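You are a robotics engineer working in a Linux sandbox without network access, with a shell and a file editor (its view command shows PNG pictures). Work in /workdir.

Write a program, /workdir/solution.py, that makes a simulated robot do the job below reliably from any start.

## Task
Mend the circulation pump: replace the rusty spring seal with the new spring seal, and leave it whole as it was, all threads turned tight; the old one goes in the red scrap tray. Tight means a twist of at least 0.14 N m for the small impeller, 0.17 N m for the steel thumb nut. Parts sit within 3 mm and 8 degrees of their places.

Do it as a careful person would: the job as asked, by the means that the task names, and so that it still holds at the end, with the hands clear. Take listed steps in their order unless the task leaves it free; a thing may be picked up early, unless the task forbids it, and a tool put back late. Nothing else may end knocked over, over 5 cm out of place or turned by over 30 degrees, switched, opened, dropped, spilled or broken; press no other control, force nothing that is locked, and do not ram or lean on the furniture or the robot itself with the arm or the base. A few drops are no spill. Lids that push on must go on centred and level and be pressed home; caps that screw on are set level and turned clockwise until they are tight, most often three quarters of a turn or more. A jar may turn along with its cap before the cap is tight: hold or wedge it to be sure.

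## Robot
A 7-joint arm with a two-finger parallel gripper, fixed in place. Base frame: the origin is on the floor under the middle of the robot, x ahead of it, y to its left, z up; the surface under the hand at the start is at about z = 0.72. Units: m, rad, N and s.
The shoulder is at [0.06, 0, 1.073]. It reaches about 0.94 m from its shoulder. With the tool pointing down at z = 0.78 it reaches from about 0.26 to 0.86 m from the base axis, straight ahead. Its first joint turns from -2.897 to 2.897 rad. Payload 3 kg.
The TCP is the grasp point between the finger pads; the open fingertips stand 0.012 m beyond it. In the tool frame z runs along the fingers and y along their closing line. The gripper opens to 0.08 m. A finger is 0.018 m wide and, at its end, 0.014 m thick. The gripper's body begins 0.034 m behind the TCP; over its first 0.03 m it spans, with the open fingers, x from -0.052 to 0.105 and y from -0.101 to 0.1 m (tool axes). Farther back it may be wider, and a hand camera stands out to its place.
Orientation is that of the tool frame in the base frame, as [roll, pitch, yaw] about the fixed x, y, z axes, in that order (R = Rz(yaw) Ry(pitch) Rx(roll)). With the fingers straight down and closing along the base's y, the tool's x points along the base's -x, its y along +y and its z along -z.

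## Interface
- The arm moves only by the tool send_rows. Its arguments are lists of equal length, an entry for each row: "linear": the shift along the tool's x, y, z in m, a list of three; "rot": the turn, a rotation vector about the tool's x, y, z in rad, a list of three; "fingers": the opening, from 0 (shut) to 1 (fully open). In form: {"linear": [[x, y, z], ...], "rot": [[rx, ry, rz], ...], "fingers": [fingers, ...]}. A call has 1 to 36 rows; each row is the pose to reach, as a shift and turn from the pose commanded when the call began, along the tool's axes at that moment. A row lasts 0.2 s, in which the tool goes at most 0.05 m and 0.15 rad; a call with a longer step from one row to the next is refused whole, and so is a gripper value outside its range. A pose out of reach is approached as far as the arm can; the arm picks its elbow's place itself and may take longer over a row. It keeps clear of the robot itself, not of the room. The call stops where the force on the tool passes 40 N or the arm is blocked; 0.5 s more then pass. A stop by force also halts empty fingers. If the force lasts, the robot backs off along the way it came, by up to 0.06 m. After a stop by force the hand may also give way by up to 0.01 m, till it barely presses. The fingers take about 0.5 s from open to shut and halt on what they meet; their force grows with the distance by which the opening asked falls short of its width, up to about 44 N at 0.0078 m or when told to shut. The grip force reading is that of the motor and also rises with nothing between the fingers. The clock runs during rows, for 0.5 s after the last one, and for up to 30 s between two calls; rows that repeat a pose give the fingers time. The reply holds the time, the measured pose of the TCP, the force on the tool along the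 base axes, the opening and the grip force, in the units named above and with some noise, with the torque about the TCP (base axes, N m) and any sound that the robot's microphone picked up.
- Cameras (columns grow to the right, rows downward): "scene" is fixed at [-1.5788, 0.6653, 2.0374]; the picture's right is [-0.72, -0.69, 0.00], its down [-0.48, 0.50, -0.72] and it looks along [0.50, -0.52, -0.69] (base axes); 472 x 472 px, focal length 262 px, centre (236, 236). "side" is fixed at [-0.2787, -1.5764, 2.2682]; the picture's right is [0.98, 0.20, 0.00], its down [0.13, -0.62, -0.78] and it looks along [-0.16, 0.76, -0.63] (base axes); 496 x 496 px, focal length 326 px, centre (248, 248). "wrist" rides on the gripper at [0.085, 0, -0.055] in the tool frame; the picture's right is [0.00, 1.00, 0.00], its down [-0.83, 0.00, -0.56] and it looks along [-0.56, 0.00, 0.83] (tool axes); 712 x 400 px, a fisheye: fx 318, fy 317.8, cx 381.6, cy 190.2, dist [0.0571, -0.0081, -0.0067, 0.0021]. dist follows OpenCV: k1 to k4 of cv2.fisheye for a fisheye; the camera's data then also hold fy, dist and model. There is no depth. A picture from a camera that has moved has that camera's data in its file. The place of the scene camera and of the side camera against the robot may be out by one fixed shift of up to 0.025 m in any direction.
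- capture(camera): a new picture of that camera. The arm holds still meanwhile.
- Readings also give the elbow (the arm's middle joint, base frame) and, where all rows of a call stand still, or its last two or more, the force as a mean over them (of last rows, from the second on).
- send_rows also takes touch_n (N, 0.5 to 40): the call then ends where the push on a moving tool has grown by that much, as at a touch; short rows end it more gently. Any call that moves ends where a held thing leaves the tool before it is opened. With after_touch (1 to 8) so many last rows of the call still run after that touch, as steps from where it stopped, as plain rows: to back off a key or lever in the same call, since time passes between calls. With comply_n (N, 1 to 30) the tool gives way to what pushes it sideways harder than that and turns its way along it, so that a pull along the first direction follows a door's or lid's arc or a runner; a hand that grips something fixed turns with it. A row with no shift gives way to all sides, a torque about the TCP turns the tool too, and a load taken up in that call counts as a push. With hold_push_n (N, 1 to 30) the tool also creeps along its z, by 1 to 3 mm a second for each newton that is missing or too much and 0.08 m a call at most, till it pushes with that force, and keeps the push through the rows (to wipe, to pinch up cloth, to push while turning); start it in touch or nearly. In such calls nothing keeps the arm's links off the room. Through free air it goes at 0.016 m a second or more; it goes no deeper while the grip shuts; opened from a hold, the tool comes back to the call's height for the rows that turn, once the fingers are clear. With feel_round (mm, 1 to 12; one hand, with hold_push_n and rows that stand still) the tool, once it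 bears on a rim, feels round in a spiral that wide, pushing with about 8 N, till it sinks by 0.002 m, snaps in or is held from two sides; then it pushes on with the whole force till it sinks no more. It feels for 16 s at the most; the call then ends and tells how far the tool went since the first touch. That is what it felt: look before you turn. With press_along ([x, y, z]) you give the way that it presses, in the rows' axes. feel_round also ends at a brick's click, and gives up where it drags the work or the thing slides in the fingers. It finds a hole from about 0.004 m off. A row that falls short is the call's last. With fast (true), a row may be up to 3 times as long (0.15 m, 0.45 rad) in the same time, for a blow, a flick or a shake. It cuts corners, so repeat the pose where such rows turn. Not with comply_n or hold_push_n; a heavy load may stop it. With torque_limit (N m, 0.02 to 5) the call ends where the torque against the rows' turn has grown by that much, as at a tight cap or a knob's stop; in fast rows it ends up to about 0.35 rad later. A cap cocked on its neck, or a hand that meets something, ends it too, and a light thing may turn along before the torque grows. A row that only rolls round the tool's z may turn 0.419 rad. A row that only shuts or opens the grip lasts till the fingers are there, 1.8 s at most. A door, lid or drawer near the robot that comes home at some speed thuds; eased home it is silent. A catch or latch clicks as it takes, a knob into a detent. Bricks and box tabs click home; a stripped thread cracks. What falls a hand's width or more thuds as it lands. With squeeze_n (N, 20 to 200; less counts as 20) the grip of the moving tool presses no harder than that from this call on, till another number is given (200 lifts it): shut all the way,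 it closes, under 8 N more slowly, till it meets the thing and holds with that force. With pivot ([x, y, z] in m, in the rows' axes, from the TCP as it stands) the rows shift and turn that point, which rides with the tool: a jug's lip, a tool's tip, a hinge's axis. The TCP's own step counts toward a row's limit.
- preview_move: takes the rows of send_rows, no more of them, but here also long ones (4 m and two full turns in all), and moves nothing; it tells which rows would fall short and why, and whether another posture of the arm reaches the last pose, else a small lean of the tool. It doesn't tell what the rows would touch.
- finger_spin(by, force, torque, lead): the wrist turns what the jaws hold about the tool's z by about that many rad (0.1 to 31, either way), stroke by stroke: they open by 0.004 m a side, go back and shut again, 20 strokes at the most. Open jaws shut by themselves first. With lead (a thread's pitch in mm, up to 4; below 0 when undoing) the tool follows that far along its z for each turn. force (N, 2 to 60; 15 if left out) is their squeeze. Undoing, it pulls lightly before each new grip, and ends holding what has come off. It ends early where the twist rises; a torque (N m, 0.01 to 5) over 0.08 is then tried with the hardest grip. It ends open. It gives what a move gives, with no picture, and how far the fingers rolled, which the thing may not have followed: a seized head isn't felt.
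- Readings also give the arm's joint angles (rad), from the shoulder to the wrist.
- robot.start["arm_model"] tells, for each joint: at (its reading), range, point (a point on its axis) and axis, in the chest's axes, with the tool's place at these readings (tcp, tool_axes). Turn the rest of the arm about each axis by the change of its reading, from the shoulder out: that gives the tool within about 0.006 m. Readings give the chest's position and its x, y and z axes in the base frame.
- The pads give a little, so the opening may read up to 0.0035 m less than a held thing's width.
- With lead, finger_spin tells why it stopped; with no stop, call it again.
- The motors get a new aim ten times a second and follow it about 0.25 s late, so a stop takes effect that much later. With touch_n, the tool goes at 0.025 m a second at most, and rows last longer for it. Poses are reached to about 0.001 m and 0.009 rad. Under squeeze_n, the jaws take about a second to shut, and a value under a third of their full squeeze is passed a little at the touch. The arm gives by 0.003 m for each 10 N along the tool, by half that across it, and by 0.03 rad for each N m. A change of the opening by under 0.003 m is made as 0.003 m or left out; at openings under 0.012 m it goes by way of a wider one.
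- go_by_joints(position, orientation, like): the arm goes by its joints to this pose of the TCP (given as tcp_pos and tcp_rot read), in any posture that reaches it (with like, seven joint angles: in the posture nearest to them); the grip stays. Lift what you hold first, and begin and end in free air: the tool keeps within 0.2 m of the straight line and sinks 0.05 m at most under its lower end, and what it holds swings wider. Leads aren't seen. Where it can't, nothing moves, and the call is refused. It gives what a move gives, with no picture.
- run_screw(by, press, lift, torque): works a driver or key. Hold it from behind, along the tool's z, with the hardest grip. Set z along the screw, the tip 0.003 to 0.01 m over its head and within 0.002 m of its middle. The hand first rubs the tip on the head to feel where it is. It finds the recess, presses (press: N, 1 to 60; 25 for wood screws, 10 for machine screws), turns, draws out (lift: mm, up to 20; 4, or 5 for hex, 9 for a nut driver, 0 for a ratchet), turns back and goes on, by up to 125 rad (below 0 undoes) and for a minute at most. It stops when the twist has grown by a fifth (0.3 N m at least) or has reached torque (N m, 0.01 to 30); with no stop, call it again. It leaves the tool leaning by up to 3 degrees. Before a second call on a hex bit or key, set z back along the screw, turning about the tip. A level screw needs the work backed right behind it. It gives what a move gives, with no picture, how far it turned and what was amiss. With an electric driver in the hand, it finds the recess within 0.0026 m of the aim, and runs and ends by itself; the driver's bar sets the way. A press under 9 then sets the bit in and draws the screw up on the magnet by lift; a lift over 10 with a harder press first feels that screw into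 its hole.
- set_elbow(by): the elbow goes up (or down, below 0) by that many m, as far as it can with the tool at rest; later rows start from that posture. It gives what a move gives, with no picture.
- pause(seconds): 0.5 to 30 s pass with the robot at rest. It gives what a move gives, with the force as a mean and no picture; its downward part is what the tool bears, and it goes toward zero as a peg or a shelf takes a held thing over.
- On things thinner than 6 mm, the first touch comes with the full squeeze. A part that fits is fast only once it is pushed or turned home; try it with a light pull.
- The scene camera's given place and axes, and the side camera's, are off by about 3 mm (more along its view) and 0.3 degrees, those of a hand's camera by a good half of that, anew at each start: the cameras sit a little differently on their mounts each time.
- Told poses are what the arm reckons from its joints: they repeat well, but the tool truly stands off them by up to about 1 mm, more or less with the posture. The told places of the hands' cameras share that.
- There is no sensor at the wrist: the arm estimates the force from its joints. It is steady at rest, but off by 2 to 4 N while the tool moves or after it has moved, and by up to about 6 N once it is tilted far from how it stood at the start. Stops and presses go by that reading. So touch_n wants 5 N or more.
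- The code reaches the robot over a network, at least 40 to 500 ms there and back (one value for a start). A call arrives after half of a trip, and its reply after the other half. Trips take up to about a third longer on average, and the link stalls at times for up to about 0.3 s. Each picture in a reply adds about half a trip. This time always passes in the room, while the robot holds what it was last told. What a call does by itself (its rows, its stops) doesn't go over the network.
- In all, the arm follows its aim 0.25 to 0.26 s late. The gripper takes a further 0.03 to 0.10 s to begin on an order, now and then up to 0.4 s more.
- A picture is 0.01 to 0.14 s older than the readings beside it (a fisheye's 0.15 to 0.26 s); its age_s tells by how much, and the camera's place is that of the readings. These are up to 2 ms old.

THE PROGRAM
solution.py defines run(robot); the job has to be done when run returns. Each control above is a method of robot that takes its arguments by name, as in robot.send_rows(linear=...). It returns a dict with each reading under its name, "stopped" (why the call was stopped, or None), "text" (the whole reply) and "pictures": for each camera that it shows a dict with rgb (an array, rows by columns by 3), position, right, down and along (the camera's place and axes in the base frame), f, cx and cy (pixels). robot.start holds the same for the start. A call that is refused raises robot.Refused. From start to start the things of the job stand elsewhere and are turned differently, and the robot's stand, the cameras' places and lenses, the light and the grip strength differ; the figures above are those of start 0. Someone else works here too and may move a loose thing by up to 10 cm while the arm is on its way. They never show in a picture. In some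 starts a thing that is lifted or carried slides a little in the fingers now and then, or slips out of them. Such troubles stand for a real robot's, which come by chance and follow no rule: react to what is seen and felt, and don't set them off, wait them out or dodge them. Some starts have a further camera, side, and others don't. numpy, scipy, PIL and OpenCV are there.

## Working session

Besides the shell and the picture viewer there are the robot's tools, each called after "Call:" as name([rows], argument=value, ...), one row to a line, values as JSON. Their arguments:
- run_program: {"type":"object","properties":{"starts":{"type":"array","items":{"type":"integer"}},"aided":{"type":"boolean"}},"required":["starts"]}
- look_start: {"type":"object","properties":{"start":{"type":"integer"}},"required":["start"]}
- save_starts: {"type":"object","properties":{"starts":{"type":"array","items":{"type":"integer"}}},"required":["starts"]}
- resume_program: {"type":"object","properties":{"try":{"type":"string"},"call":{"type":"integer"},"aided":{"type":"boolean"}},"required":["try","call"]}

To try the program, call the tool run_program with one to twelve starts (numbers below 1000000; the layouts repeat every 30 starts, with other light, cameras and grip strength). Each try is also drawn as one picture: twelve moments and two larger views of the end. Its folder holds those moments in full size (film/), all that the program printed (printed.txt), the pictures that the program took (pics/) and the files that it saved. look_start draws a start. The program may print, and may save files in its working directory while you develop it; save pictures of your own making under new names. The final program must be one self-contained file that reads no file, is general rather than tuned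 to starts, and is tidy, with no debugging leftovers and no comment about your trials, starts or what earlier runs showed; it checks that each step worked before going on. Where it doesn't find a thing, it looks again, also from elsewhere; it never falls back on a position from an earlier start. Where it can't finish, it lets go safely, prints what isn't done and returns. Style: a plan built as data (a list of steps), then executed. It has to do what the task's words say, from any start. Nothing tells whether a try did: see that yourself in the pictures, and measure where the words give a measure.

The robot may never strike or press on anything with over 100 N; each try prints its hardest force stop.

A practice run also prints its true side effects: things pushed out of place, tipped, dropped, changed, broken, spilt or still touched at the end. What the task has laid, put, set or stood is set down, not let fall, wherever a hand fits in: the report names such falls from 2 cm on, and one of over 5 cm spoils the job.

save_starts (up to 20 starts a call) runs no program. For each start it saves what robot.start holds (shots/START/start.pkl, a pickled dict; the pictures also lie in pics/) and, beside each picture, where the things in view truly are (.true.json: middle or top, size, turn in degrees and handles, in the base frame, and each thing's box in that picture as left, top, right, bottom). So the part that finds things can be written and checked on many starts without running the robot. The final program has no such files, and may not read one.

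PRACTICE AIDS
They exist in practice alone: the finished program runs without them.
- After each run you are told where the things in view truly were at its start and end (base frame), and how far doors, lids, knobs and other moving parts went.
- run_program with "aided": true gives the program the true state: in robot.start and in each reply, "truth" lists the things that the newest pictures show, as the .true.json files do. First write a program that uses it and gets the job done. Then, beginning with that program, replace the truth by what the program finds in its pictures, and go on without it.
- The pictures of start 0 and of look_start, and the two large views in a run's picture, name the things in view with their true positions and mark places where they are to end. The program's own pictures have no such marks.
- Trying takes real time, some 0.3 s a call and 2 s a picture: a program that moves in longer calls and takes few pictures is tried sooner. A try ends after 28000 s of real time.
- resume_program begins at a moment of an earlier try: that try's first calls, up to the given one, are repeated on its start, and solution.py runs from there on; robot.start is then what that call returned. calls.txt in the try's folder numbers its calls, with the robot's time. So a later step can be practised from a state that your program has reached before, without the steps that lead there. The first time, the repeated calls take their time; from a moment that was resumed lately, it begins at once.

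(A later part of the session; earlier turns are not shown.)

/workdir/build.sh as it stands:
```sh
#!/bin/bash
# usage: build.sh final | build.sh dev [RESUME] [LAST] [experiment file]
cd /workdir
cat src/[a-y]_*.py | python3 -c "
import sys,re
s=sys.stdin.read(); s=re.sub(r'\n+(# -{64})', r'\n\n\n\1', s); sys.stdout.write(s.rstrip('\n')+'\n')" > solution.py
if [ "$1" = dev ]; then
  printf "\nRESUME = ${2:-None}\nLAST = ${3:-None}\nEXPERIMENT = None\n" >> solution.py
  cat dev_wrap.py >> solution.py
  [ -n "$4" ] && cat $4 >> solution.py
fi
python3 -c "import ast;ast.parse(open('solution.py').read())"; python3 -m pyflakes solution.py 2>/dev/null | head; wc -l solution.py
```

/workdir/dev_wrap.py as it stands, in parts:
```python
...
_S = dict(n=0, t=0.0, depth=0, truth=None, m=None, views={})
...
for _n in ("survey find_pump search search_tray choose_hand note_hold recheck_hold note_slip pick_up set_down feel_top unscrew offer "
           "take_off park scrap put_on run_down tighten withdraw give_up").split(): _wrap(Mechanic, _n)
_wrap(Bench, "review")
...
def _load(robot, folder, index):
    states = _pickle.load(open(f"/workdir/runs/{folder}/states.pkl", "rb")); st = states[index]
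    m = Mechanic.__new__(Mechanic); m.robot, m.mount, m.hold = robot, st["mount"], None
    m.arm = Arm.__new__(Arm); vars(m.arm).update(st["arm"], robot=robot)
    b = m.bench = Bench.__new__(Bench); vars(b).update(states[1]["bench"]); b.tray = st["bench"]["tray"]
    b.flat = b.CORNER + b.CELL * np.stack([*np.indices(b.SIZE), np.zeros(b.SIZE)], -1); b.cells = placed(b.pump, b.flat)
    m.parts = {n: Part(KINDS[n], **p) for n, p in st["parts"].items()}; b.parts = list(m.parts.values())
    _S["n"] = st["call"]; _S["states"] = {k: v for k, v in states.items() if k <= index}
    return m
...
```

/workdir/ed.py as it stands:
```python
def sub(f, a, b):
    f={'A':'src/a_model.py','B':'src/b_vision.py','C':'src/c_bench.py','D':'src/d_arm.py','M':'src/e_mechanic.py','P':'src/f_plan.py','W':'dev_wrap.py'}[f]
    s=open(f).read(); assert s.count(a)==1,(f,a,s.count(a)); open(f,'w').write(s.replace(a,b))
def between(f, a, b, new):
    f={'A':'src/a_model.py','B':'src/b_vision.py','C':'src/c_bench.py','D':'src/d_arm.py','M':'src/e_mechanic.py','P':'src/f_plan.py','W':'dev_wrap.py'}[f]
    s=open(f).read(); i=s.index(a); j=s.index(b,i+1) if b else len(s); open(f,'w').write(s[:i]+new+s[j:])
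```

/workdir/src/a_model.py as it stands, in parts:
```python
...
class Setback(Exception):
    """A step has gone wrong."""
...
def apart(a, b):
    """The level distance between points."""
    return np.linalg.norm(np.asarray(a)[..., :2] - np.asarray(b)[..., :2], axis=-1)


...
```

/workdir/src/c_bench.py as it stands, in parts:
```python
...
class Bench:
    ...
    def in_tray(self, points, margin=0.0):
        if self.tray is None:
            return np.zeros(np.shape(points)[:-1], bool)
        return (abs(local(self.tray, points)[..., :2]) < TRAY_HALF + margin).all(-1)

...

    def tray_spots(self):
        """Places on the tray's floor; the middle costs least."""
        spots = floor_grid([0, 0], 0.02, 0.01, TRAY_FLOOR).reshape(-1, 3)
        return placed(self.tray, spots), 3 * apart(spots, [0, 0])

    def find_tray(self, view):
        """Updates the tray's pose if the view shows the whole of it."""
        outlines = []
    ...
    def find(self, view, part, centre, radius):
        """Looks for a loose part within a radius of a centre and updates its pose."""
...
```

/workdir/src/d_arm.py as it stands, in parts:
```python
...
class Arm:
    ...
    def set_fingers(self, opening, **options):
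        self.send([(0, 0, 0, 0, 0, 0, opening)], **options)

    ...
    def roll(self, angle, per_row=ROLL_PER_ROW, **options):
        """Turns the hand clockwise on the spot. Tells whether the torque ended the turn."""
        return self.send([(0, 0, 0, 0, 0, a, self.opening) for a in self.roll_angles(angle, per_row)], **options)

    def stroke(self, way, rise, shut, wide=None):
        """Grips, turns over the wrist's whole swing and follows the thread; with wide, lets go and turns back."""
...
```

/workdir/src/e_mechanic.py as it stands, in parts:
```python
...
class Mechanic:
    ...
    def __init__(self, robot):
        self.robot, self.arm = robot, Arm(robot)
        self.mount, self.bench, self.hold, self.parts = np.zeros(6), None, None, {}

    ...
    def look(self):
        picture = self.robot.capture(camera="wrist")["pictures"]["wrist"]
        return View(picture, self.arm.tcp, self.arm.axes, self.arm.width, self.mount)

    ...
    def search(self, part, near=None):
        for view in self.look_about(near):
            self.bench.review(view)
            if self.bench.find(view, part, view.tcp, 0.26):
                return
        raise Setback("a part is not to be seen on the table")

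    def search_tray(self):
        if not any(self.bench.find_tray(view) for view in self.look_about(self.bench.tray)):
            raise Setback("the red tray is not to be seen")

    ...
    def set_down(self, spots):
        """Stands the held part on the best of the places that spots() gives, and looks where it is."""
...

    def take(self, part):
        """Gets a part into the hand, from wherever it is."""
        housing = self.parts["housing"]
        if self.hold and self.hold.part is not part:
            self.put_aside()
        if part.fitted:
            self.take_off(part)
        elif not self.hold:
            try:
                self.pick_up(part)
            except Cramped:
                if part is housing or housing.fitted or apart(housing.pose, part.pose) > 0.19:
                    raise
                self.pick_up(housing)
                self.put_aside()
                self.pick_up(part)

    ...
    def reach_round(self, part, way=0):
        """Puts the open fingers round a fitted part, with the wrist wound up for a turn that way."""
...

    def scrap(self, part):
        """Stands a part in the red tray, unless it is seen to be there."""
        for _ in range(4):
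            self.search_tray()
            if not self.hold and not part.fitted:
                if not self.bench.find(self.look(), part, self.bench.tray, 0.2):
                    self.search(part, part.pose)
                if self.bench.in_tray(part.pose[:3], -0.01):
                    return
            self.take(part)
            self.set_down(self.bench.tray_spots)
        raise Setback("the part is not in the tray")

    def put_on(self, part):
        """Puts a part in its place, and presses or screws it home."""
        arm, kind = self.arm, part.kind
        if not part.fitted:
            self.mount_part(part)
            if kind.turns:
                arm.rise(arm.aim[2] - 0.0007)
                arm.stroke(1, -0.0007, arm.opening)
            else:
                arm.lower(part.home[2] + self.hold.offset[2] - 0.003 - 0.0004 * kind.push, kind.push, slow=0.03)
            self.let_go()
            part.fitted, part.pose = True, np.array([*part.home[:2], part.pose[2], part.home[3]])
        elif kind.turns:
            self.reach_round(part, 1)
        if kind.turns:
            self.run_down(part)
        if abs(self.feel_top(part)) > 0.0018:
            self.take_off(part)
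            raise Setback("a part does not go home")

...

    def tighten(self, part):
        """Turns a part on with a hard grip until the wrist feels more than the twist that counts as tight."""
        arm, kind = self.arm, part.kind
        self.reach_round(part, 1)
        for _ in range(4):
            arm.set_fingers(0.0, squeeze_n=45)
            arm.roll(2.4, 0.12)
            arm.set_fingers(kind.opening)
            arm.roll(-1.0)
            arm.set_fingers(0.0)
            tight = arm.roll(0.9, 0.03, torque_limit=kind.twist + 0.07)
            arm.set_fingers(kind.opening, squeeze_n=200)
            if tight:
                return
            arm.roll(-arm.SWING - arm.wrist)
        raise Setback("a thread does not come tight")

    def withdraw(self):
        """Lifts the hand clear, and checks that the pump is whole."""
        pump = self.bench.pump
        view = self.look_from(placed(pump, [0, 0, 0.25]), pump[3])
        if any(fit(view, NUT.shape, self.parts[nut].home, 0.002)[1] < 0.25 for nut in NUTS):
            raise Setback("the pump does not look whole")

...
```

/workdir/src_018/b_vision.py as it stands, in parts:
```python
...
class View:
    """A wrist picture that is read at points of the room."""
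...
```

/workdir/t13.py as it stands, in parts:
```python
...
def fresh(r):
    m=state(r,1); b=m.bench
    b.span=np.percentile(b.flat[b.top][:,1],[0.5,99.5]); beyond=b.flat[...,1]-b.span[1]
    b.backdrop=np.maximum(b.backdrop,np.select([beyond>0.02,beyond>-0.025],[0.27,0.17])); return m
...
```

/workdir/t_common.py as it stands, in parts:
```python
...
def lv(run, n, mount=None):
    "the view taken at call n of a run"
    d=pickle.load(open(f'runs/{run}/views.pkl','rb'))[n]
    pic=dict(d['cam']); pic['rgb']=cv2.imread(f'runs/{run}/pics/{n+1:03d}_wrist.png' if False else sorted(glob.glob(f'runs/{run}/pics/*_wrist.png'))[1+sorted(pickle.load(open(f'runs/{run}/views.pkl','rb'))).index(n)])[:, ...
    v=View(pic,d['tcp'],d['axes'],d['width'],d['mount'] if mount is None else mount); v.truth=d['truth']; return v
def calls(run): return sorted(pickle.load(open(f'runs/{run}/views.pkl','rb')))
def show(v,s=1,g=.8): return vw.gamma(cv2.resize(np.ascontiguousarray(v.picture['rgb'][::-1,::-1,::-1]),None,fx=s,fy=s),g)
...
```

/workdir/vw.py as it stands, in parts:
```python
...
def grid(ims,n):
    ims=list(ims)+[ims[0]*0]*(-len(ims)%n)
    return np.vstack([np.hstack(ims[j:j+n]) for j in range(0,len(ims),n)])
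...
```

Call:
run_program(starts=[22,5,28,1], aided=true)

```text
start 22: the program ran to its end; ended at 265 s after 182 calls; force stops 0; side effects: none; picture: runs/021_start22/film.png
truly, at the start (base frame, m): new spring seal middle [0.43, 0.404, 0.728], turned 98.0 degrees; small pump housing middle [0.588, 0.277, 0.828], turned -45.0 degrees; steel thumb nut middle [0.632, 0.32, 0.847], turned -45.0 degrees; steel thumb nut middle [0.533, 0.289, 0.847], turned -45.0 degrees; steel thumb nut middle [0.601, 0.222, 0.847], turned -45.0 degrees; red scrap tray top [0.384, 0.566, 0.724], turned -51.0 degrees
truly, at the end (base frame, m): new spring seal middle [0.43, 0.404, 0.728], turned 98.0 degrees; small pump housing middle [0.588, 0.277, 0.828], turned -45.0 degrees; steel thumb nut middle [0.632, 0.32, 0.847], turned -45.0 degrees; steel thumb nut middle [0.533, 0.289, 0.847], turned -91.0 degrees; steel thumb nut middle [0.601, 0.222, 0.847], turned -45.0 degrees; red scrap tray top [0.384, 0.566, 0.724], turned -51.0 degrees; pump leaflet middle [0.683, 0.524, 0.853], turned -42.0 degrees; red scrap tray middle [0.384, 0.566, 0.735], turned -51.0 degrees
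at first -45.0
light 19.9 -69.0
hard 0.41 40.5 -82.0
hard 0.12 41.1 -84.0
hard 0.04 40.7 -85.0
hard 0.41 41.5 -87.0
tight 0.25 ['-', np.float64(0.01), np.float64(0.18), np.float64(0.01)] -87.0
tight 0.32 [np.float64(0.18), '-', np.float64(0.06), '-'] -88.0
tight 0.4 [np.float64(0.21), np.float64(0.26), '-', '-'] -90.0
tight 0.5 ['-', '-', '-', '-'] -91.0
free 0.07 [np.float64(0.03), np.float64(0.04), '-', np.float64(0.05), np.float64(0.18), '-']
free 0.12 [np.float64(0.03), '-', '-', '-', '-', np.float64(0.2)]
free 0.18 ['-', '-', '-', '-', '-', '-']

start 5: the program ran to its end; ended at 332 s after 182 calls; force stops 0; side effects: none; picture: runs/021_start5/film.png
truly, at the start (base frame, m): new spring seal middle [0.513, 0.387, 0.728], turned -92.0 degrees; small pump housing middle [0.623, 0.241, 0.828], turned -45.0 degrees; steel thumb nut middle [0.667, 0.285, 0.847], turned -45.0 degrees; steel thumb nut middle [0.569, 0.254, 0.847], turned -45.0 degrees; steel thumb nut middle [0.636, 0.187, 0.847], turned -45.0 degrees; red scrap tray top [0.409, 0.496, 0.724], turned 94.0 degrees
truly, at the end (base frame, m): new spring seal middle [0.513, 0.387, 0.728], turned -92.0 degrees; wear ring middle [0.626, 0.244, 0.832], turned -45.0 degrees; small pump housing middle [0.623, 0.241, 0.828], turned -45.0 degrees; small impeller middle [0.626, 0.244, 0.823], turned -45.0 degrees; steel thumb nut middle [0.667, 0.285, 0.847], turned -45.0 degrees; steel thumb nut middle [0.569, 0.254, 0.847], turned -90.0 degrees; steel thumb nut middle [0.636, 0.187, 0.847], turned -45.0 degrees; red scrap tray top [0.409, 0.496, 0.724], turned 94.0 degrees; red scrap tray middle [0.409, 0.496, 0.735], turned 94.0 degrees; pump leaflet middle [0.641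, 0.608, 0.853], turned -47.0 degrees
at first -45.0
light 25.9 -75.0
hard 0.41 43.4 -84.0
hard 0.12 43.7 -85.0
hard 0.04 44.3 -86.0
hard 0.41 44.1 -87.0
tight 0.25 [np.float64(0.04), np.float64(0.0), np.float64(0.01), np.float64(0.13)] -87.0
tight 0.32 [np.float64(0.02), np.float64(0.05), np.float64(0.06), np.float64(0.0)] -87.0
tight 0.4 ['-', np.float64(0.07), '-', '-'] -89.0
tight 0.5 ['-', np.float64(0.04), '-', '-'] -90.0
free 0.07 [np.float64(0.18), np.float64(0.08), np.float64(0.13), np.float64(0.12), np.float64(0.04), '-']
free 0.12 ['-', '-', '-', np.float64(0.23), '-', np.float64(0.12)]
free 0.18 ['-', '-', '-', '-', np.float64(0.17), '-']

start 28: the program ran to its end; ended at 306 s after 182 calls; force stops 0; side effects: none; picture: runs/021_start28/film.png
truly, at the start (base frame, m): new spring seal middle [0.335, 0.514, 0.728], turned -156.0 degrees; small pump housing middle [0.482, 0.312, 0.828], turned -45.0 degrees; small impeller middle [0.484, 0.315, 0.823], turned -45.0 degrees; steel thumb nut middle [0.525, 0.356, 0.847], turned -45.0 degrees; steel thumb nut middle [0.427, 0.325, 0.847], turned -45.0 degrees; steel thumb nut middle [0.494, 0.258, 0.847], turned -45.0 degrees; red scrap tray top [0.177, 0.541, 0.724], turned 147.0 degrees
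truly, at the end (base frame, m): new spring seal middle [0.335, 0.514, 0.728], turned -156.0 degrees; small pump housing middle [0.482, 0.312, 0.828], turned -45.0 degrees; steel thumb nut middle [0.525, 0.356, 0.847], turned -45.0 degrees; steel thumb nut middle [0.427, 0.325, 0.847], turned -94.0 degrees; steel thumb nut middle [0.494, 0.258, 0.847], turned -45.0 degrees; red scrap tray top [0.177, 0.541, 0.724], turned 147.0 degrees; pump leaflet middle [0.467, 0.615, 0.853], turned -42.0 degrees; red scrap tray middle [0.177, 0.541, 0.735], turned 147.0 degrees
at first -45.0
light 18.6 -74.0
hard 0.41 34.1 -83.0
hard 0.12 33.7 -84.0
hard 0.04 34.0 -85.0
hard 0.41 33.8 -90.0
tight 0.25 [np.float64(0.08), np.float64(0.02), np.float64(0.05), np.float64(0.02)] -90.0
tight 0.32 [np.float64(0.26), np.float64(0.19), '-', '-'] -91.0
tight 0.4 ['-', '-', '-', np.float64(0.2)] -92.0
tight 0.5 ['-', '-', '-', '-'] -94.0
free 0.07 [np.float64(0.06), np.float64(0.22), np.float64(0.11), np.float64(0.23), '-', '-']
free 0.12 [np.float64(0.24), '-', '-', '-', '-', '-']
free 0.18 [np.float64(0.18), '-', '-', '-', '-', '-']

start 1: the program ran to its end; ended at 319 s after 182 calls; force stops 0; side effects: none; picture: runs/021_start1/film.png
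truly, at the start (base frame, m): new spring seal middle [0.299, 0.527, 0.728], turned 41.0 degrees; small pump housing middle [0.517, 0.418, 0.828], turned -45.0 degrees; steel thumb nut middle [0.561, 0.462, 0.847], turned -45.0 degrees; steel thumb nut middle [0.463, 0.431, 0.847], turned -45.0 degrees; steel thumb nut middle [0.53, 0.364, 0.847], turned -45.0 degrees; red scrap tray top [0.205, 0.721, 0.724], turned -45.0 degrees
truly, at the end (base frame, m): new spring seal middle [0.299, 0.527, 0.728], turned 41.0 degrees; small pump housing middle [0.517, 0.418, 0.828], turned -45.0 degrees; steel thumb nut middle [0.561, 0.462, 0.847], turned -45.0 degrees; steel thumb nut middle [0.463, 0.431, 0.847], turned -90.0 degrees; steel thumb nut middle [0.53, 0.364, 0.847], turned -45.0 degrees; red scrap tray top [0.205, 0.721, 0.724], turned -45.0 degrees; pump leaflet middle [0.617, 0.67, 0.853], turned -44.0 degrees; red scrap tray middle [0.205, 0.721, 0.735], turned -45.0 degrees
at first -45.0
light 19.1 -70.0
hard 0.41 38.7 -82.0
hard 0.12 39.3 -83.0
hard 0.04 38.9 -85.0
hard 0.41 39.4 -85.0
tight 0.25 [np.float64(0.02), np.float64(0.22), np.float64(0.09), np.float64(0.13)] -86.0
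tight 0.32 [np.float64(0.06), np.float64(0.18), '-', '-'] -87.0
tight 0.4 ['-', '-', '-', '-'] -89.0
tight 0.5 ['-', '-', '-', '-'] -90.0
free 0.07 [np.float64(0.03), np.float64(0.27), '-', '-', np.float64(0.09), '-']
free 0.12 ['-', '-', np.float64(0.09), np.float64(0.07), '-', '-']
free 0.18 ['-', '-', '-', '-', '-', '-']
```

```bash
cd /workdir && python3 - <<'E'
from ed import *
between('M','    def tighten(self','    def withdraw','''    def resists(self, part):
        """Tells whether a threaded part holds against more than the twist that counts as tight."""
        arm = self.arm
        arm.roll(0.1)
        arm.set_fingers(0.0)
        tight = arm.roll(0.3, 0.03, torque_limit=part.kind.twist + 0.05)
        arm.set_fingers(part.kind.opening)
        return tight

    def tighten(self, part):
        """Turns a part with the hardest grip, which slips on it once it is tight, and tries it twice."""
        self.reach_round(part, 1)
        for _ in range(4):
            for _ in range(2):
                self.arm.stroke(1, 0.0, 0.0, part.kind.opening)
            if self.resists(part) and self.resists(part):
                return
            self.arm.roll(-self.arm.SWING - self.arm.wrist)
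        raise Setback("a thread does not come tight")

''')
sub('W','"take_off park scrap put_on run_down tighten withdraw give_up"','"take_off park scrap put_on run_down resists tighten withdraw give_up"')
E
cat > t15.py <<'E'
from t13 import *
ims=[]
for r in ('018_start0','018_start14','018_start26'):
    m=fresh(r); b=m.bench; T=b.tray.copy()
    for n in calls(r):
        v=lv(r,n,m.mount)
        if apart(v.tcp,T)<0.13 and n>16:
            ok=b.find_tray(v); print(r,n,np.round(v.tcp-T[:3],3),ok,np.round(b.tray-T,4)); b.tray=T.copy()
            if apart(v.tcp,T)<0.03 and v.tcp[2]<.82: ims.append(show(v,.7))
cv2.imwrite('v/a.png',vw.grid(ims[:6],2))
E
python3 t15.py
```

```text
018_start0 146 [0.074 0.071 0.095] False [0. 0. 0. 0.]
018_start0 152 [0.074 0.071 0.094] True [ 0.0006 -0.0008  0.     -0.0357]
018_start0 163 [ 0.    -0.001  0.22 ] True [ 0.0021 -0.      0.      0.    ]
018_start0 165 [0.002 0.005 0.079] True [ 0.0021 -0.      0.      0.    ]
018_start0 171 [0.002 0.006 0.079] True [ 0.0021 -0.      0.      0.    ]
018_start0 173 [0.003 0.    0.22 ] True [ 0.0021 -0.      0.      0.    ]
018_start0 174 [0.003 0.    0.22 ] True [ 0.0021 -0.      0.      0.    ]
018_start0 177 [ 0.083 -0.057  0.077] False [0. 0. 0. 0.]
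018_start0 182 [ 0.082 -0.057  0.017] False [0. 0. 0. 0.]
018_start0 202 [0.072 0.071 0.094] False [0. 0. 0. 0.]
018_start0 207 [0.075 0.07  0.034] False [0. 0. 0. 0.]
018_start0 441 [ 0.001 -0.002  0.221] True [ 0.0021 -0.      0.      0.    ]
018_start0 442 [ 0.001 -0.002  0.221] True [ 0.0021 -0.      0.      0.    ]
018_start14 124 [-0.118  0.011  0.073] False [0. 0. 0. 0.]
018_start14 130 [-0.118  0.011  0.074] False [0. 0. 0. 0.]
018_start14 148 [0.026 0.108 0.094] False [0. 0. 0. 0.]
018_start14 154 [0.026 0.108 0.094] True [-0.0011 -0.0027  0.     -0.    ]
018_start14 165 [-0.    -0.003  0.221] True [ 0.0003  0.0011  0.     -0.    ]
018_start14 168 [-0.001  0.005  0.08 ] True [-0.0004  0.0001  0.     -0.    ]
018_start14 174 [-0.001  0.004  0.08 ] True [ 0.0001  0.0004  0.     -0.    ]
018_start14 177 [0.   0.   0.22] True [ 0.0002  0.0007  0.     -0.    ]
018_start14 178 [0.   0.   0.22] True [ 0.0002  0.0007  0.     -0.    ]
018_start26 146 [-0.051 -0.096  0.093] False [0. 0. 0. 0.]
018_start26 152 [-0.051 -0.096  0.094] False [0. 0. 0. 0.]
018_start26 162 [-0.009 -0.007  0.22 ] True [ 0.0003 -0.0002  0.     -0.0035]
018_start26 164 [0.005 0.002 0.08 ] True [ 0.0004 -0.0001  0.     -0.0035]
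018_start26 170 [0.005 0.003 0.08 ] True [-0.0001 -0.0002  0.     -0.0035]
018_start26 172 [-0.007 -0.007  0.22 ] True [ 0.     -0.0004  0.     -0.0035]
018_start26 173 [-0.007 -0.007  0.22 ] True [ 0.0003 -0.0001  0.     -0.    ]
```

View /workdir/v/a.png

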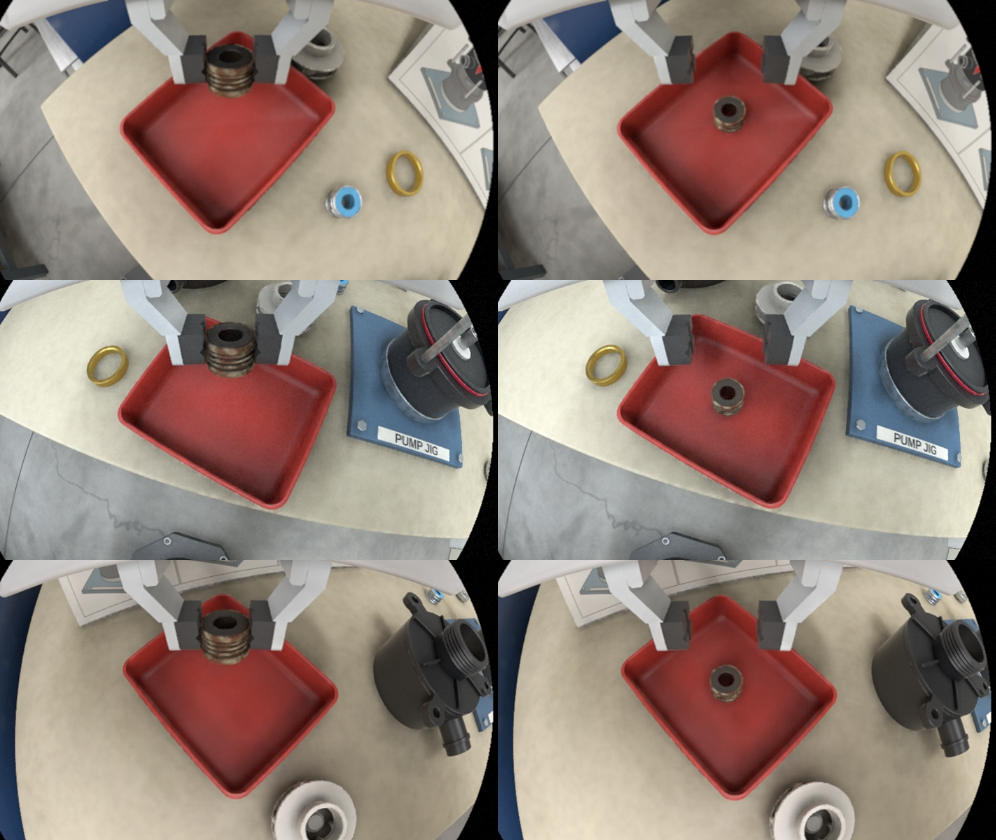

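```bash
cd /workdir && python3 - <<'E'
from ed import *
between('M','    def scrap(self','    def put_on','''    def scrap(self, part):
        """Stands a part in the red tray, unless it is seen to be there."""
        for _ in range(4):
            if not self.hold and not part.fitted:
                self.search_tray()
                if not self.bench.find(self.view, part, self.bench.tray, 0.2):
                    self.search(part, part.pose)
                if self.bench.in_tray(part.pose[:3], -0.01):
                    return
            self.take(part)
            self.set_down(self.tray_spots)
        raise Setback("the part is not in the tray")

''')
sub('M','''    def take(self, part):''','''    def tray_spots(self):
        """Places in the tray, which is looked for if it is not under the hand as expected."""
        if apart(self.view.tcp, self.bench.tray) < 0.04 and not self.bench.find_tray(self.view):
            self.search_tray()
        return self.bench.tray_spots()

    def take(self, part):''')
sub('M','''        return View(picture, self.arm.tcp, self.arm.axes, self.arm.width, self.mount)''','''        self.view = View(picture, self.arm.tcp, self.arm.axes, self.arm.width, self.mount)
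        return self.view''')
sub('M','''        self.mount, self.bench, self.hold, self.parts = np.zeros(6), None, None, {}''','''        self.mount, self.parts = np.zeros(6), {}
        self.view = self.bench = self.hold = None''')
sub('W','''    _S["n"] = st["call"];''','''    m.view = type("V", (), dict(tcp=np.zeros(3)))
    _S["n"] = st["call"];''')
E
./build.sh dev
```

```text
1400 solution.py
```

Call:
run_program(starts=[18,20,22,1,4,6,10,23,14,26,15,2], aided=true)

```text
start 18: the program ran to its end; ended at 1156 s after 488 calls; force stops 1, the hardest at 40 N; side effects: none; picture: runs/022_start18/film.png
truly, at the start (base frame, m): new spring seal middle [0.36, 0.473, 0.728], turned -115.0 degrees; small pump housing middle [0.553, 0.383, 0.828], turned -45.0 degrees; steel thumb nut middle [0.596, 0.426, 0.847], turned -45.0 degrees; steel thumb nut middle [0.498, 0.395, 0.847], turned -45.0 degrees; steel thumb nut middle [0.565, 0.328, 0.847], turned -45.0 degrees; red scrap tray top [0.387, 0.65, 0.724], turned -49.0 degrees
truly, at the end (base frame, m): wear ring middle [0.555, 0.385, 0.832], turned 125.0 degrees; small pump housing middle [0.553, 0.382, 0.828], turned -45.0 degrees; small impeller middle [0.555, 0.385, 0.823], turned -174.0 degrees; steel thumb nut middle [0.596, 0.426, 0.847], turned 19.0 degrees; steel thumb nut middle [0.498, 0.395, 0.847], turned 157.0 degrees; steel thumb nut middle [0.565, 0.328, 0.847], turned -42.0 degrees; rusty spring seal middle [0.387, 0.651, 0.732], turned -45.0 degrees; red scrap tray top [0.387, 0.65, 0.724], turned -49.0 degrees; pump leaflet middle [0.605, 0.686, 0.853], turned -49.0 degrees; red scrap tray middle [0.387, 0.65, 0.735], turned -49.0 degrees
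put on impeller: stopped in row 15: the force on the tool passed its limit at 40 N (the readings are from after the stop); the commanded pose is now the measured one
done, 1155 s, cpu 22

start 20: the program ran to its end; ended at 1021 s after 477 calls; force stops 0; side effects: none; picture: runs/022_start20/film.png
truly, at the start (base frame, m): new spring seal middle [0.366, 0.478, 0.728], turned 20.0 degrees; small pump housing middle [0.623, 0.312, 0.828], turned -45.0 degrees; steel thumb nut middle [0.569, 0.325, 0.847], turned -45.0 degrees; steel thumb nut middle [0.636, 0.258, 0.847], turned -45.0 degrees; red scrap tray top [0.544, 0.458, 0.724], turned 63.0 degrees
truly, at the end (base frame, m): wear ring middle [0.626, 0.315, 0.832], turned 133.0 degrees; small pump housing middle [0.624, 0.313, 0.828], turned -45.0 degrees; small impeller middle [0.626, 0.315, 0.823], turned 51.0 degrees; steel thumb nut middle [0.667, 0.356, 0.847], turned -139.0 degrees; steel thumb nut middle [0.569, 0.325, 0.847], turned 165.0 degrees; steel thumb nut middle [0.636, 0.258, 0.847], turned 28.0 degrees; rusty spring seal middle [0.546, 0.458, 0.732], turned -89.0 degrees; red scrap tray top [0.544, 0.458, 0.724], turned 62.0 degrees; red scrap tray middle [0.544, 0.458, 0.735], turned 62.0 degrees; pump leaflet middle [0.63, 0.674, 0.853], turned -44.0 degrees
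put on rear nut: the part has left the fingers
done, 1021 s, cpu 23

start 22: the program ran to its end; ended at 979 s after 456 calls; force stops 0; side effects: none; picture: runs/022_start22/film.png
truly, at the start (base frame, m): new spring seal middle [0.43, 0.404, 0.728], turned 98.0 degrees; small pump housing middle [0.588, 0.277, 0.828], turned -45.0 degrees; steel thumb nut middle [0.632, 0.32, 0.847], turned -45.0 degrees; steel thumb nut middle [0.533, 0.289, 0.847], turned -45.0 degrees; steel thumb nut middle [0.601, 0.222, 0.847], turned -45.0 degrees; red scrap tray top [0.384, 0.566, 0.724], turned -51.0 degrees
truly, at the end (base frame, m): wear ring middle [0.591, 0.279, 0.832], turned 128.0 degrees; small pump housing middle [0.589, 0.277, 0.828], turned -45.0 degrees; small impeller middle [0.59, 0.279, 0.823], turned -179.0 degrees; steel thumb nut middle [0.632, 0.32, 0.847], turned 14.0 degrees; steel thumb nut middle [0.533, 0.289, 0.847], turned 93.0 degrees; steel thumb nut middle [0.601, 0.222, 0.847], turned 49.0 degrees; rusty spring seal middle [0.384, 0.567, 0.732], turned -45.0 degrees; red scrap tray top [0.384, 0.567, 0.724], turned -51.0 degrees; pump leaflet middle [0.683, 0.524, 0.853], turned -42.0 degrees; red scrap tray middle [0.384, 0.567, 0.735], turned -51.0 degrees
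done, 979 s, cpu 21

start 1: the program ran to its end; ended at 1130 s after 462 calls; force stops 1, the hardest at 40 N; side effects: none; picture: runs/022_start1/film.png
truly, at the start (base frame, m): new spring seal middle [0.299, 0.527, 0.728], turned 41.0 degrees; small pump housing middle [0.517, 0.418, 0.828], turned -45.0 degrees; steel thumb nut middle [0.561, 0.462, 0.847], turned -45.0 degrees; steel thumb nut middle [0.463, 0.431, 0.847], turned -45.0 degrees; steel thumb nut middle [0.53, 0.364, 0.847], turned -45.0 degrees; red scrap tray top [0.205, 0.721, 0.724], turned -45.0 degrees
truly, at the end (base frame, m): wear ring middle [0.52, 0.421, 0.832], turned 125.0 degrees; small pump housing middle [0.518, 0.418, 0.828], turned -45.0 degrees; small impeller middle [0.52, 0.421, 0.823], turned 96.0 degrees; steel thumb nut middle [0.561, 0.462, 0.847], turned -12.0 degrees; steel thumb nut middle [0.463, 0.431, 0.847], turned 179.0 degrees; steel thumb nut middle [0.53, 0.364, 0.847], turned 10.0 degrees; rusty spring seal middle [0.212, 0.714, 0.732], turned 0.0 degrees; red scrap tray top [0.205, 0.722, 0.724], turned -45.0 degrees; pump leaflet middle [0.617, 0.67, 0.853], turned -44.0 degrees
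tighten impeller: stopped in row 9: the force on the tool passed its limit at 40 N (the readings are from after the stop); the commanded pose is now the measured one
done, 1129 s, cpu 21

start 4: the program ran to its end; ended at 1111 s after 490 calls; force stops 0; side effects: none; picture: runs/022_start4/film.png
truly, at the start (base frame, m): new spring seal middle [0.423, 0.546, 0.728], turned -180.0 degrees; small pump housing middle [0.588, 0.418, 0.828], turned -45.0 degrees; small impeller middle [0.59, 0.421, 0.823], turned -45.0 degrees; steel thumb nut middle [0.631, 0.462, 0.847], turned -45.0 degrees; steel thumb nut middle [0.533, 0.431, 0.847], turned -45.0 degrees; steel thumb nut middle [0.601, 0.364, 0.847], turned -45.0 degrees; red scrap tray top [0.452, 0.67, 0.724], turned -8.0 degrees
truly, at the end (base frame, m): new spring seal middle [0.591, 0.421, 0.799], turned 157.0 degrees; wear ring middle [0.591, 0.42, 0.832], turned 126.0 degrees; small pump housing middle [0.588, 0.419, 0.828], turned -45.0 degrees; small impeller middle [0.59, 0.421, 0.823], turned -162.0 degrees; steel thumb nut middle [0.631, 0.462, 0.847], turned -7.0 degrees; steel thumb nut middle [0.533, 0.431, 0.847], turned 168.0 degrees; steel thumb nut middle [0.601, 0.364, 0.847], turned 124.0 degrees; rusty spring seal middle [0.452, 0.671, 0.732], turned -45.0 degrees; red scrap tray top [0.452, 0.67, 0.724], turned -8.0 degrees; red scrap tray middle [0.452, 0.67, 0.735], turned -8.0 degrees; pump leaflet middle [0.636, 0.761, 0.853], turned -45.0 degrees
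done, 1110 s, cpu 23

start 6: the program ran to its end; ended at 1126 s after 495 calls; force stops 1, the hardest at 40 N; side effects: none; picture: runs/022_start6/film.png
truly, at the start (base frame, m): new spring seal middle [0.338, 0.415, 0.728], turned 102.0 degrees; small pump housing middle [0.553, 0.312, 0.828], turned -45.0 degrees; small impeller middle [0.555, 0.315, 0.823], turned -45.0 degrees; steel thumb nut middle [0.596, 0.356, 0.847], turned -45.0 degrees; steel thumb nut middle [0.498, 0.325, 0.847], turned -45.0 degrees; steel thumb nut middle [0.565, 0.258, 0.847], turned -45.0 degrees; red scrap tray top [0.468, 0.492, 0.724], turned 118.0 degrees; red scrap tray middle [0.468, 0.492, 0.735], turned 118.0 degrees
truly, at the end (base frame, m): new spring seal middle [0.555, 0.315, 0.799], turned 102.0 degrees; wear ring middle [0.555, 0.315, 0.832], turned -74.0 degrees; small pump housing middle [0.553, 0.313, 0.828], turned -45.0 degrees; small impeller middle [0.555, 0.315, 0.823], turned 174.0 degrees; steel thumb nut middle [0.596, 0.356, 0.847], turned 16.0 degrees; steel thumb nut middle [0.498, 0.325, 0.847], turned 170.0 degrees; steel thumb nut middle [0.565, 0.258, 0.847], turned 22.0 degrees; rusty spring seal middle [0.469, 0.493, 0.732], turned -45.0 degrees; red scrap tray top [0.468, 0.493, 0.724], turned 118.0 degrees; red scrap tray middle [0.468, 0.493, 0.735], turned 118.0 degrees; pump leaflet middle [0.631, 0.631, 0.853], turned -46.0 degrees
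tighten impeller: stopped in row 7: the force on the tool passed its limit at 40 N (the readings are from after the stop); the commanded pose is now the measured one
tighten left nut: a thread does not come tight
done, 1126 s, cpu 22

start 10: the program ran to its end; ended at 1061 s after 493 calls; force stops 2, the hardest at 40 N; side effects: none; picture: runs/022_start10/film.png
truly, at the start (base frame, m): new spring seal middle [0.367, 0.522, 0.728], turned 87.0 degrees; small pump housing middle [0.482, 0.383, 0.828], turned -45.0 degrees; steel thumb nut middle [0.525, 0.426, 0.847], turned -45.0 degrees; steel thumb nut middle [0.427, 0.395, 0.847], turned -45.0 degrees; steel thumb nut middle [0.495, 0.328, 0.847], turned -45.0 degrees; red scrap tray top [0.261, 0.668, 0.724], turned -170.0 degrees
truly, at the end (base frame, m): wear ring middle [0.484, 0.386, 0.832], turned 116.0 degrees; small pump housing middle [0.482, 0.384, 0.828], turned -45.0 degrees; small impeller middle [0.484, 0.385, 0.823], turned -165.0 degrees; steel thumb nut middle [0.525, 0.426, 0.847], turned 5.0 degrees; steel thumb nut middle [0.427, 0.395, 0.847], turned -173.0 degrees; steel thumb nut middle [0.495, 0.328, 0.847], turned 36.0 degrees; rusty spring seal middle [0.261, 0.669, 0.732], turned -15.0 degrees; red scrap tray top [0.261, 0.669, 0.724], turned -170.0 degrees; pump leaflet middle [0.522, 0.715, 0.853], turned -51.0 degrees; red scrap tray middle [0.261, 0.669, 0.735], turned -170.0 degrees
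tighten impeller: stopped in row 9: the force on the tool passed its limit at 40 N (the readings are from after the stop); the commanded pose is now the measured one
tighten left nut: stopped in row 8: the force on the tool passed its limit at 40 N (the readings are from after the stop); the commanded pose is now the measured one
done, 1061 s, cpu 24

start 23: the program ran to its end; ended at 1032 s after 659 calls; force stops 0; side effects: none; picture: runs/022_start23/film.png
truly, at the start (base frame, m): new spring seal middle [0.193, 0.602, 0.728], turned -154.0 degrees; small pump housing middle [0.517, 0.418, 0.828], turned -45.0 degrees; small impeller middle [0.52, 0.421, 0.823], turned -45.0 degrees; steel thumb nut middle [0.561, 0.462, 0.847], turned -45.0 degrees; steel thumb nut middle [0.463, 0.431, 0.847], turned -45.0 degrees; steel thumb nut middle [0.53, 0.364, 0.847], turned -45.0 degrees; red scrap tray top [0.329, 0.636, 0.724], turned -105.0 degrees
truly, at the end (base frame, m): new spring seal middle [0.52, 0.421, 0.799], turned -160.0 degrees; wear ring middle [0.242, 0.657, 0.724], turned -96.0 degrees; small pump housing middle [0.385, 0.478, 0.76], turned -61.0 degrees; small impeller middle [0.729, 0.406, 0.736], turned -55.0 degrees; steel thumb nut middle [0.319, 0.547, 0.726], turned 53.0 degrees; steel thumb nut middle [0.445, 0.557, 0.726], turned 59.0 degrees; steel thumb nut middle [0.573, 0.294, 0.726], turned -58.0 degrees; rusty spring seal middle [0.33, 0.636, 0.732], turned -105.0 degrees; red scrap tray top [0.329, 0.636, 0.724], turned -105.0 degrees
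take off housing: the part has left the fingers
put on impeller: a loose part cannot be gripped
put on impeller: a loose part cannot be gripped
put on impeller: a loose part cannot be gripped
put on impeller: a loose part cannot be gripped
put on impeller: a loose part cannot be gripped
Not done from 16 put on impeller

start 14: the program ran to its end; ended at 1193 s after 493 calls; force stops 1, the hardest at 40 N; side effects: none; picture: runs/022_start14/film.png
truly, at the start (base frame, m): new spring seal middle [0.133, 0.667, 0.728], turned -94.0 degrees; small pump housing middle [0.22, 0.562, 0.828], turned 0.0 degrees; small impeller middle [0.22, 0.565, 0.823], turned 0.0 degrees; steel thumb nut middle [0.22, 0.623, 0.847], turned 0.0 degrees; steel thumb nut middle [0.172, 0.532, 0.847], turned 0.0 degrees; steel thumb nut middle [0.267, 0.532, 0.847], turned 0.0 degrees; red scrap tray top [0.058, 0.489, 0.724], turned -14.0 degrees
truly, at the end (base frame, m): new spring seal middle [0.22, 0.565, 0.799], turned -94.0 degrees; wear ring middle [0.22, 0.565, 0.832], turned -172.0 degrees; small pump housing middle [0.22, 0.562, 0.828], turned 0.0 degrees; small impeller middle [0.22, 0.565, 0.823], turned 126.0 degrees; steel thumb nut middle [0.22, 0.623, 0.847], turned 41.0 degrees; steel thumb nut middle [0.172, 0.532, 0.847], turned -132.0 degrees; steel thumb nut middle [0.267, 0.532, 0.847], turned 83.0 degrees; rusty spring seal middle [0.058, 0.49, 0.732], turned 0.0 degrees; red scrap tray top [0.058, 0.489, 0.724], turned -14.0 degrees; red scrap tray middle [0.058, 0.489, 0.735], turned -14.0 degrees; pump leaflet middle [0.041, 0.832, 0.853], turned -2.0 degrees
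tighten impeller: stopped in row 10: the force on the tool passed its limit at 40 N (the readings are from after the stop); the commanded pose is now the measured one
done, 1192 s, cpu 20

start 26: the program ran to its end; ended at 1053 s after 477 calls; force stops 0; side effects: none; picture: runs/022_start26/film.png
truly, at the start (base frame, m): new spring seal middle [0.65, 0.306, 0.728], turned -51.0 degrees; small pump housing middle [0.588, 0.206, 0.828], turned -45.0 degrees; small impeller middle [0.59, 0.209, 0.823], turned -45.0 degrees; steel thumb nut middle [0.631, 0.25, 0.847], turned -45.0 degrees; steel thumb nut middle [0.533, 0.219, 0.847], turned -45.0 degrees; steel thumb nut middle [0.601, 0.151, 0.847], turned -45.0 degrees; red scrap tray top [0.382, 0.474, 0.724], turned -106.0 degrees
truly, at the end (base frame, m): wear ring middle [0.591, 0.209, 0.832], turned 134.0 degrees; small pump housing middle [0.588, 0.207, 0.828], turned -45.0 degrees; small impeller middle [0.59, 0.209, 0.823], turned 165.0 degrees; steel thumb nut middle [0.631, 0.25, 0.847], turned 14.0 degrees; steel thumb nut middle [0.533, 0.219, 0.847], turned 132.0 degrees; steel thumb nut middle [0.601, 0.151, 0.847], turned 39.0 degrees; rusty spring seal middle [0.383, 0.473, 0.732], turned -75.0 degrees; red scrap tray top [0.382, 0.474, 0.724], turned -107.0 degrees; pump leaflet middle [0.589, 0.569, 0.853], turned -42.0 degrees; red scrap tray middle [0.382, 0.474, 0.735], turned -107.0 degrees
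done, 1052 s, cpu 22

start 15: the program ran to its end; ended at 1019 s after 482 calls; force stops 0; side effects: none; picture: runs/022_start15/film.png
truly, at the start (base frame, m): new spring seal middle [0.444, 0.358, 0.728], turned 125.0 degrees; small pump housing middle [0.553, 0.312, 0.828], turned -45.0 degrees; steel thumb nut middle [0.596, 0.356, 0.847], turned -45.0 degrees; steel thumb nut middle [0.498, 0.325, 0.847], turned -45.0 degrees; steel thumb nut middle [0.565, 0.258, 0.847], turned -45.0 degrees; red scrap tray top [0.419, 0.571, 0.724], turned -162.0 degrees
truly, at the end (base frame, m): new spring seal middle [0.555, 0.315, 0.799], turned 111.0 degrees; wear ring middle [0.555, 0.315, 0.832], turned 127.0 degrees; small pump housing middle [0.553, 0.313, 0.828], turned -45.0 degrees; small impeller middle [0.555, 0.315, 0.823], turned -170.0 degrees; steel thumb nut middle [0.596, 0.356, 0.847], turned -2.0 degrees; steel thumb nut middle [0.498, 0.325, 0.847], turned 101.0 degrees; steel thumb nut middle [0.565, 0.258, 0.847], turned -37.0 degrees; rusty spring seal middle [0.42, 0.571, 0.732], turned -15.0 degrees; red scrap tray top [0.419, 0.571, 0.724], turned -162.0 degrees; red scrap tray middle [0.419, 0.571, 0.735], turned -162.0 degrees; pump leaflet middle [0.6, 0.657, 0.853], turned -45.0 degrees
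done, 1019 s, cpu 24

start 2: the program ran to its end; ended at 1160 s after 458 calls; force stops 0; side effects: none; picture: runs/022_start2/film.png
truly, at the start (base frame, m): new spring seal middle [0.537, 0.525, 0.728], turned 135.0 degrees; small pump housing middle [0.623, 0.453, 0.828], turned -45.0 degrees; small impeller middle [0.626, 0.456, 0.823], turned -45.0 degrees; steel thumb nut middle [0.667, 0.497, 0.847], turned -45.0 degrees; steel thumb nut middle [0.569, 0.466, 0.847], turned -45.0 degrees; steel thumb nut middle [0.636, 0.399, 0.847], turned -45.0 degrees; red scrap tray top [0.353, 0.661, 0.724], turned -159.0 degrees
truly, at the end (base frame, m): wear ring middle [0.626, 0.456, 0.832], turned -134.0 degrees; small pump housing middle [0.623, 0.454, 0.828], turned -45.0 degrees; small impeller middle [0.626, 0.456, 0.823], turned -179.0 degrees; steel thumb nut middle [0.667, 0.497, 0.847], turned -21.0 degrees; steel thumb nut middle [0.569, 0.466, 0.847], turned -172.0 degrees; steel thumb nut middle [0.636, 0.399, 0.847], turned -31.0 degrees; rusty spring seal middle [0.353, 0.663, 0.732], turned -15.0 degrees; red scrap tray top [0.353, 0.661, 0.724], turned -159.0 degrees; pump leaflet middle [0.722, 0.702, 0.853], turned -45.0 degrees; red scrap tray middle [0.353, 0.661, 0.735], turned -159.0 degrees
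done, 1159 s, cpu 20
```

```bash
cd /workdir && ls && wc -l src/* && cat sl.sh && cat build.sh && ls runs | tail -30
```

```text
base.py
build.sh
dev_wrap.py
ed.py
ex1.py
ex10.py
ex11.py
ex2.py
ex3.py
ex4.py
ex5.py
ex6.py
ex7.py
ex8.py
ex9.py
lg.sh
mounts.pkl
pics
runs
shots
sl.sh
solution.py
src
src_018
start0
summ.py
summ2.py
t1.py
t10.py
t11.py
t12.py
t13.py
t14.py
t15.py
t2.py
t3.py
t4.py
t5.py
t6.py
t7.py
t8.py
t9.py
t_common.py
v
vw.py
  178 src/a_model.py
  216 src/b_vision.py
  203 src/c_bench.py
  144 src/d_arm.py
  517 src/e_mechanic.py
   37 src/f_plan.py
 1295 total
#!/bin/bash
# summary of a run's log
grep -E "====|< (survey|note_hold|recheck_hold|feel_top|offer|search)|!!|HEARD|feel_round|torque_limit|tilt -|tilt [1-9][0-9]" runs/$1/log.txt | grep -v "==== [0-9]* park" | sed -E 's/ +/ /g; s/stopped in //; s/the force on the tool changed.*/touch/; s/the torque grew.*/torque/' | cut -c1-${2:-200}
#!/bin/bash
# usage: build.sh final | build.sh dev [RESUME] [LAST] [experiment file]
cd /workdir
cat src/[a-y]_*.py | python3 -c "
import sys,re
s=sys.stdin.read(); s=re.sub(r'\n+(# -{64})', r'\n\n\n\1', s); sys.stdout.write(s.rstrip('\n')+'\n')" > solution.py
if [ "$1" = dev ]; then
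  printf "\nRESUME = ${2:-None}\nLAST = ${3:-None}\nEXPERIMENT = None\n" >> solution.py
  cat dev_wrap.py >> solution.py
  [ -n "$4" ] && cat $4 >> solution.py
fi
python3 -c "import ast;ast.parse(open('solution.py').read())"; python3 -m pyflakes solution.py 2>/dev/null | head; wc -l solution.py
019_start15
019_start17
019_start2
019_start21
019_start25
019_start29
019_start3
019_start7
019_start8
019_start9
020_start0
020_start18
020_start20
020_start22
021_start1
021_start22
021_start28
021_start5
022_start1
022_start10
022_start14
022_start15
022_start18
022_start2
022_start20
022_start22
022_start23
022_start26
022_start4
022_start6
```

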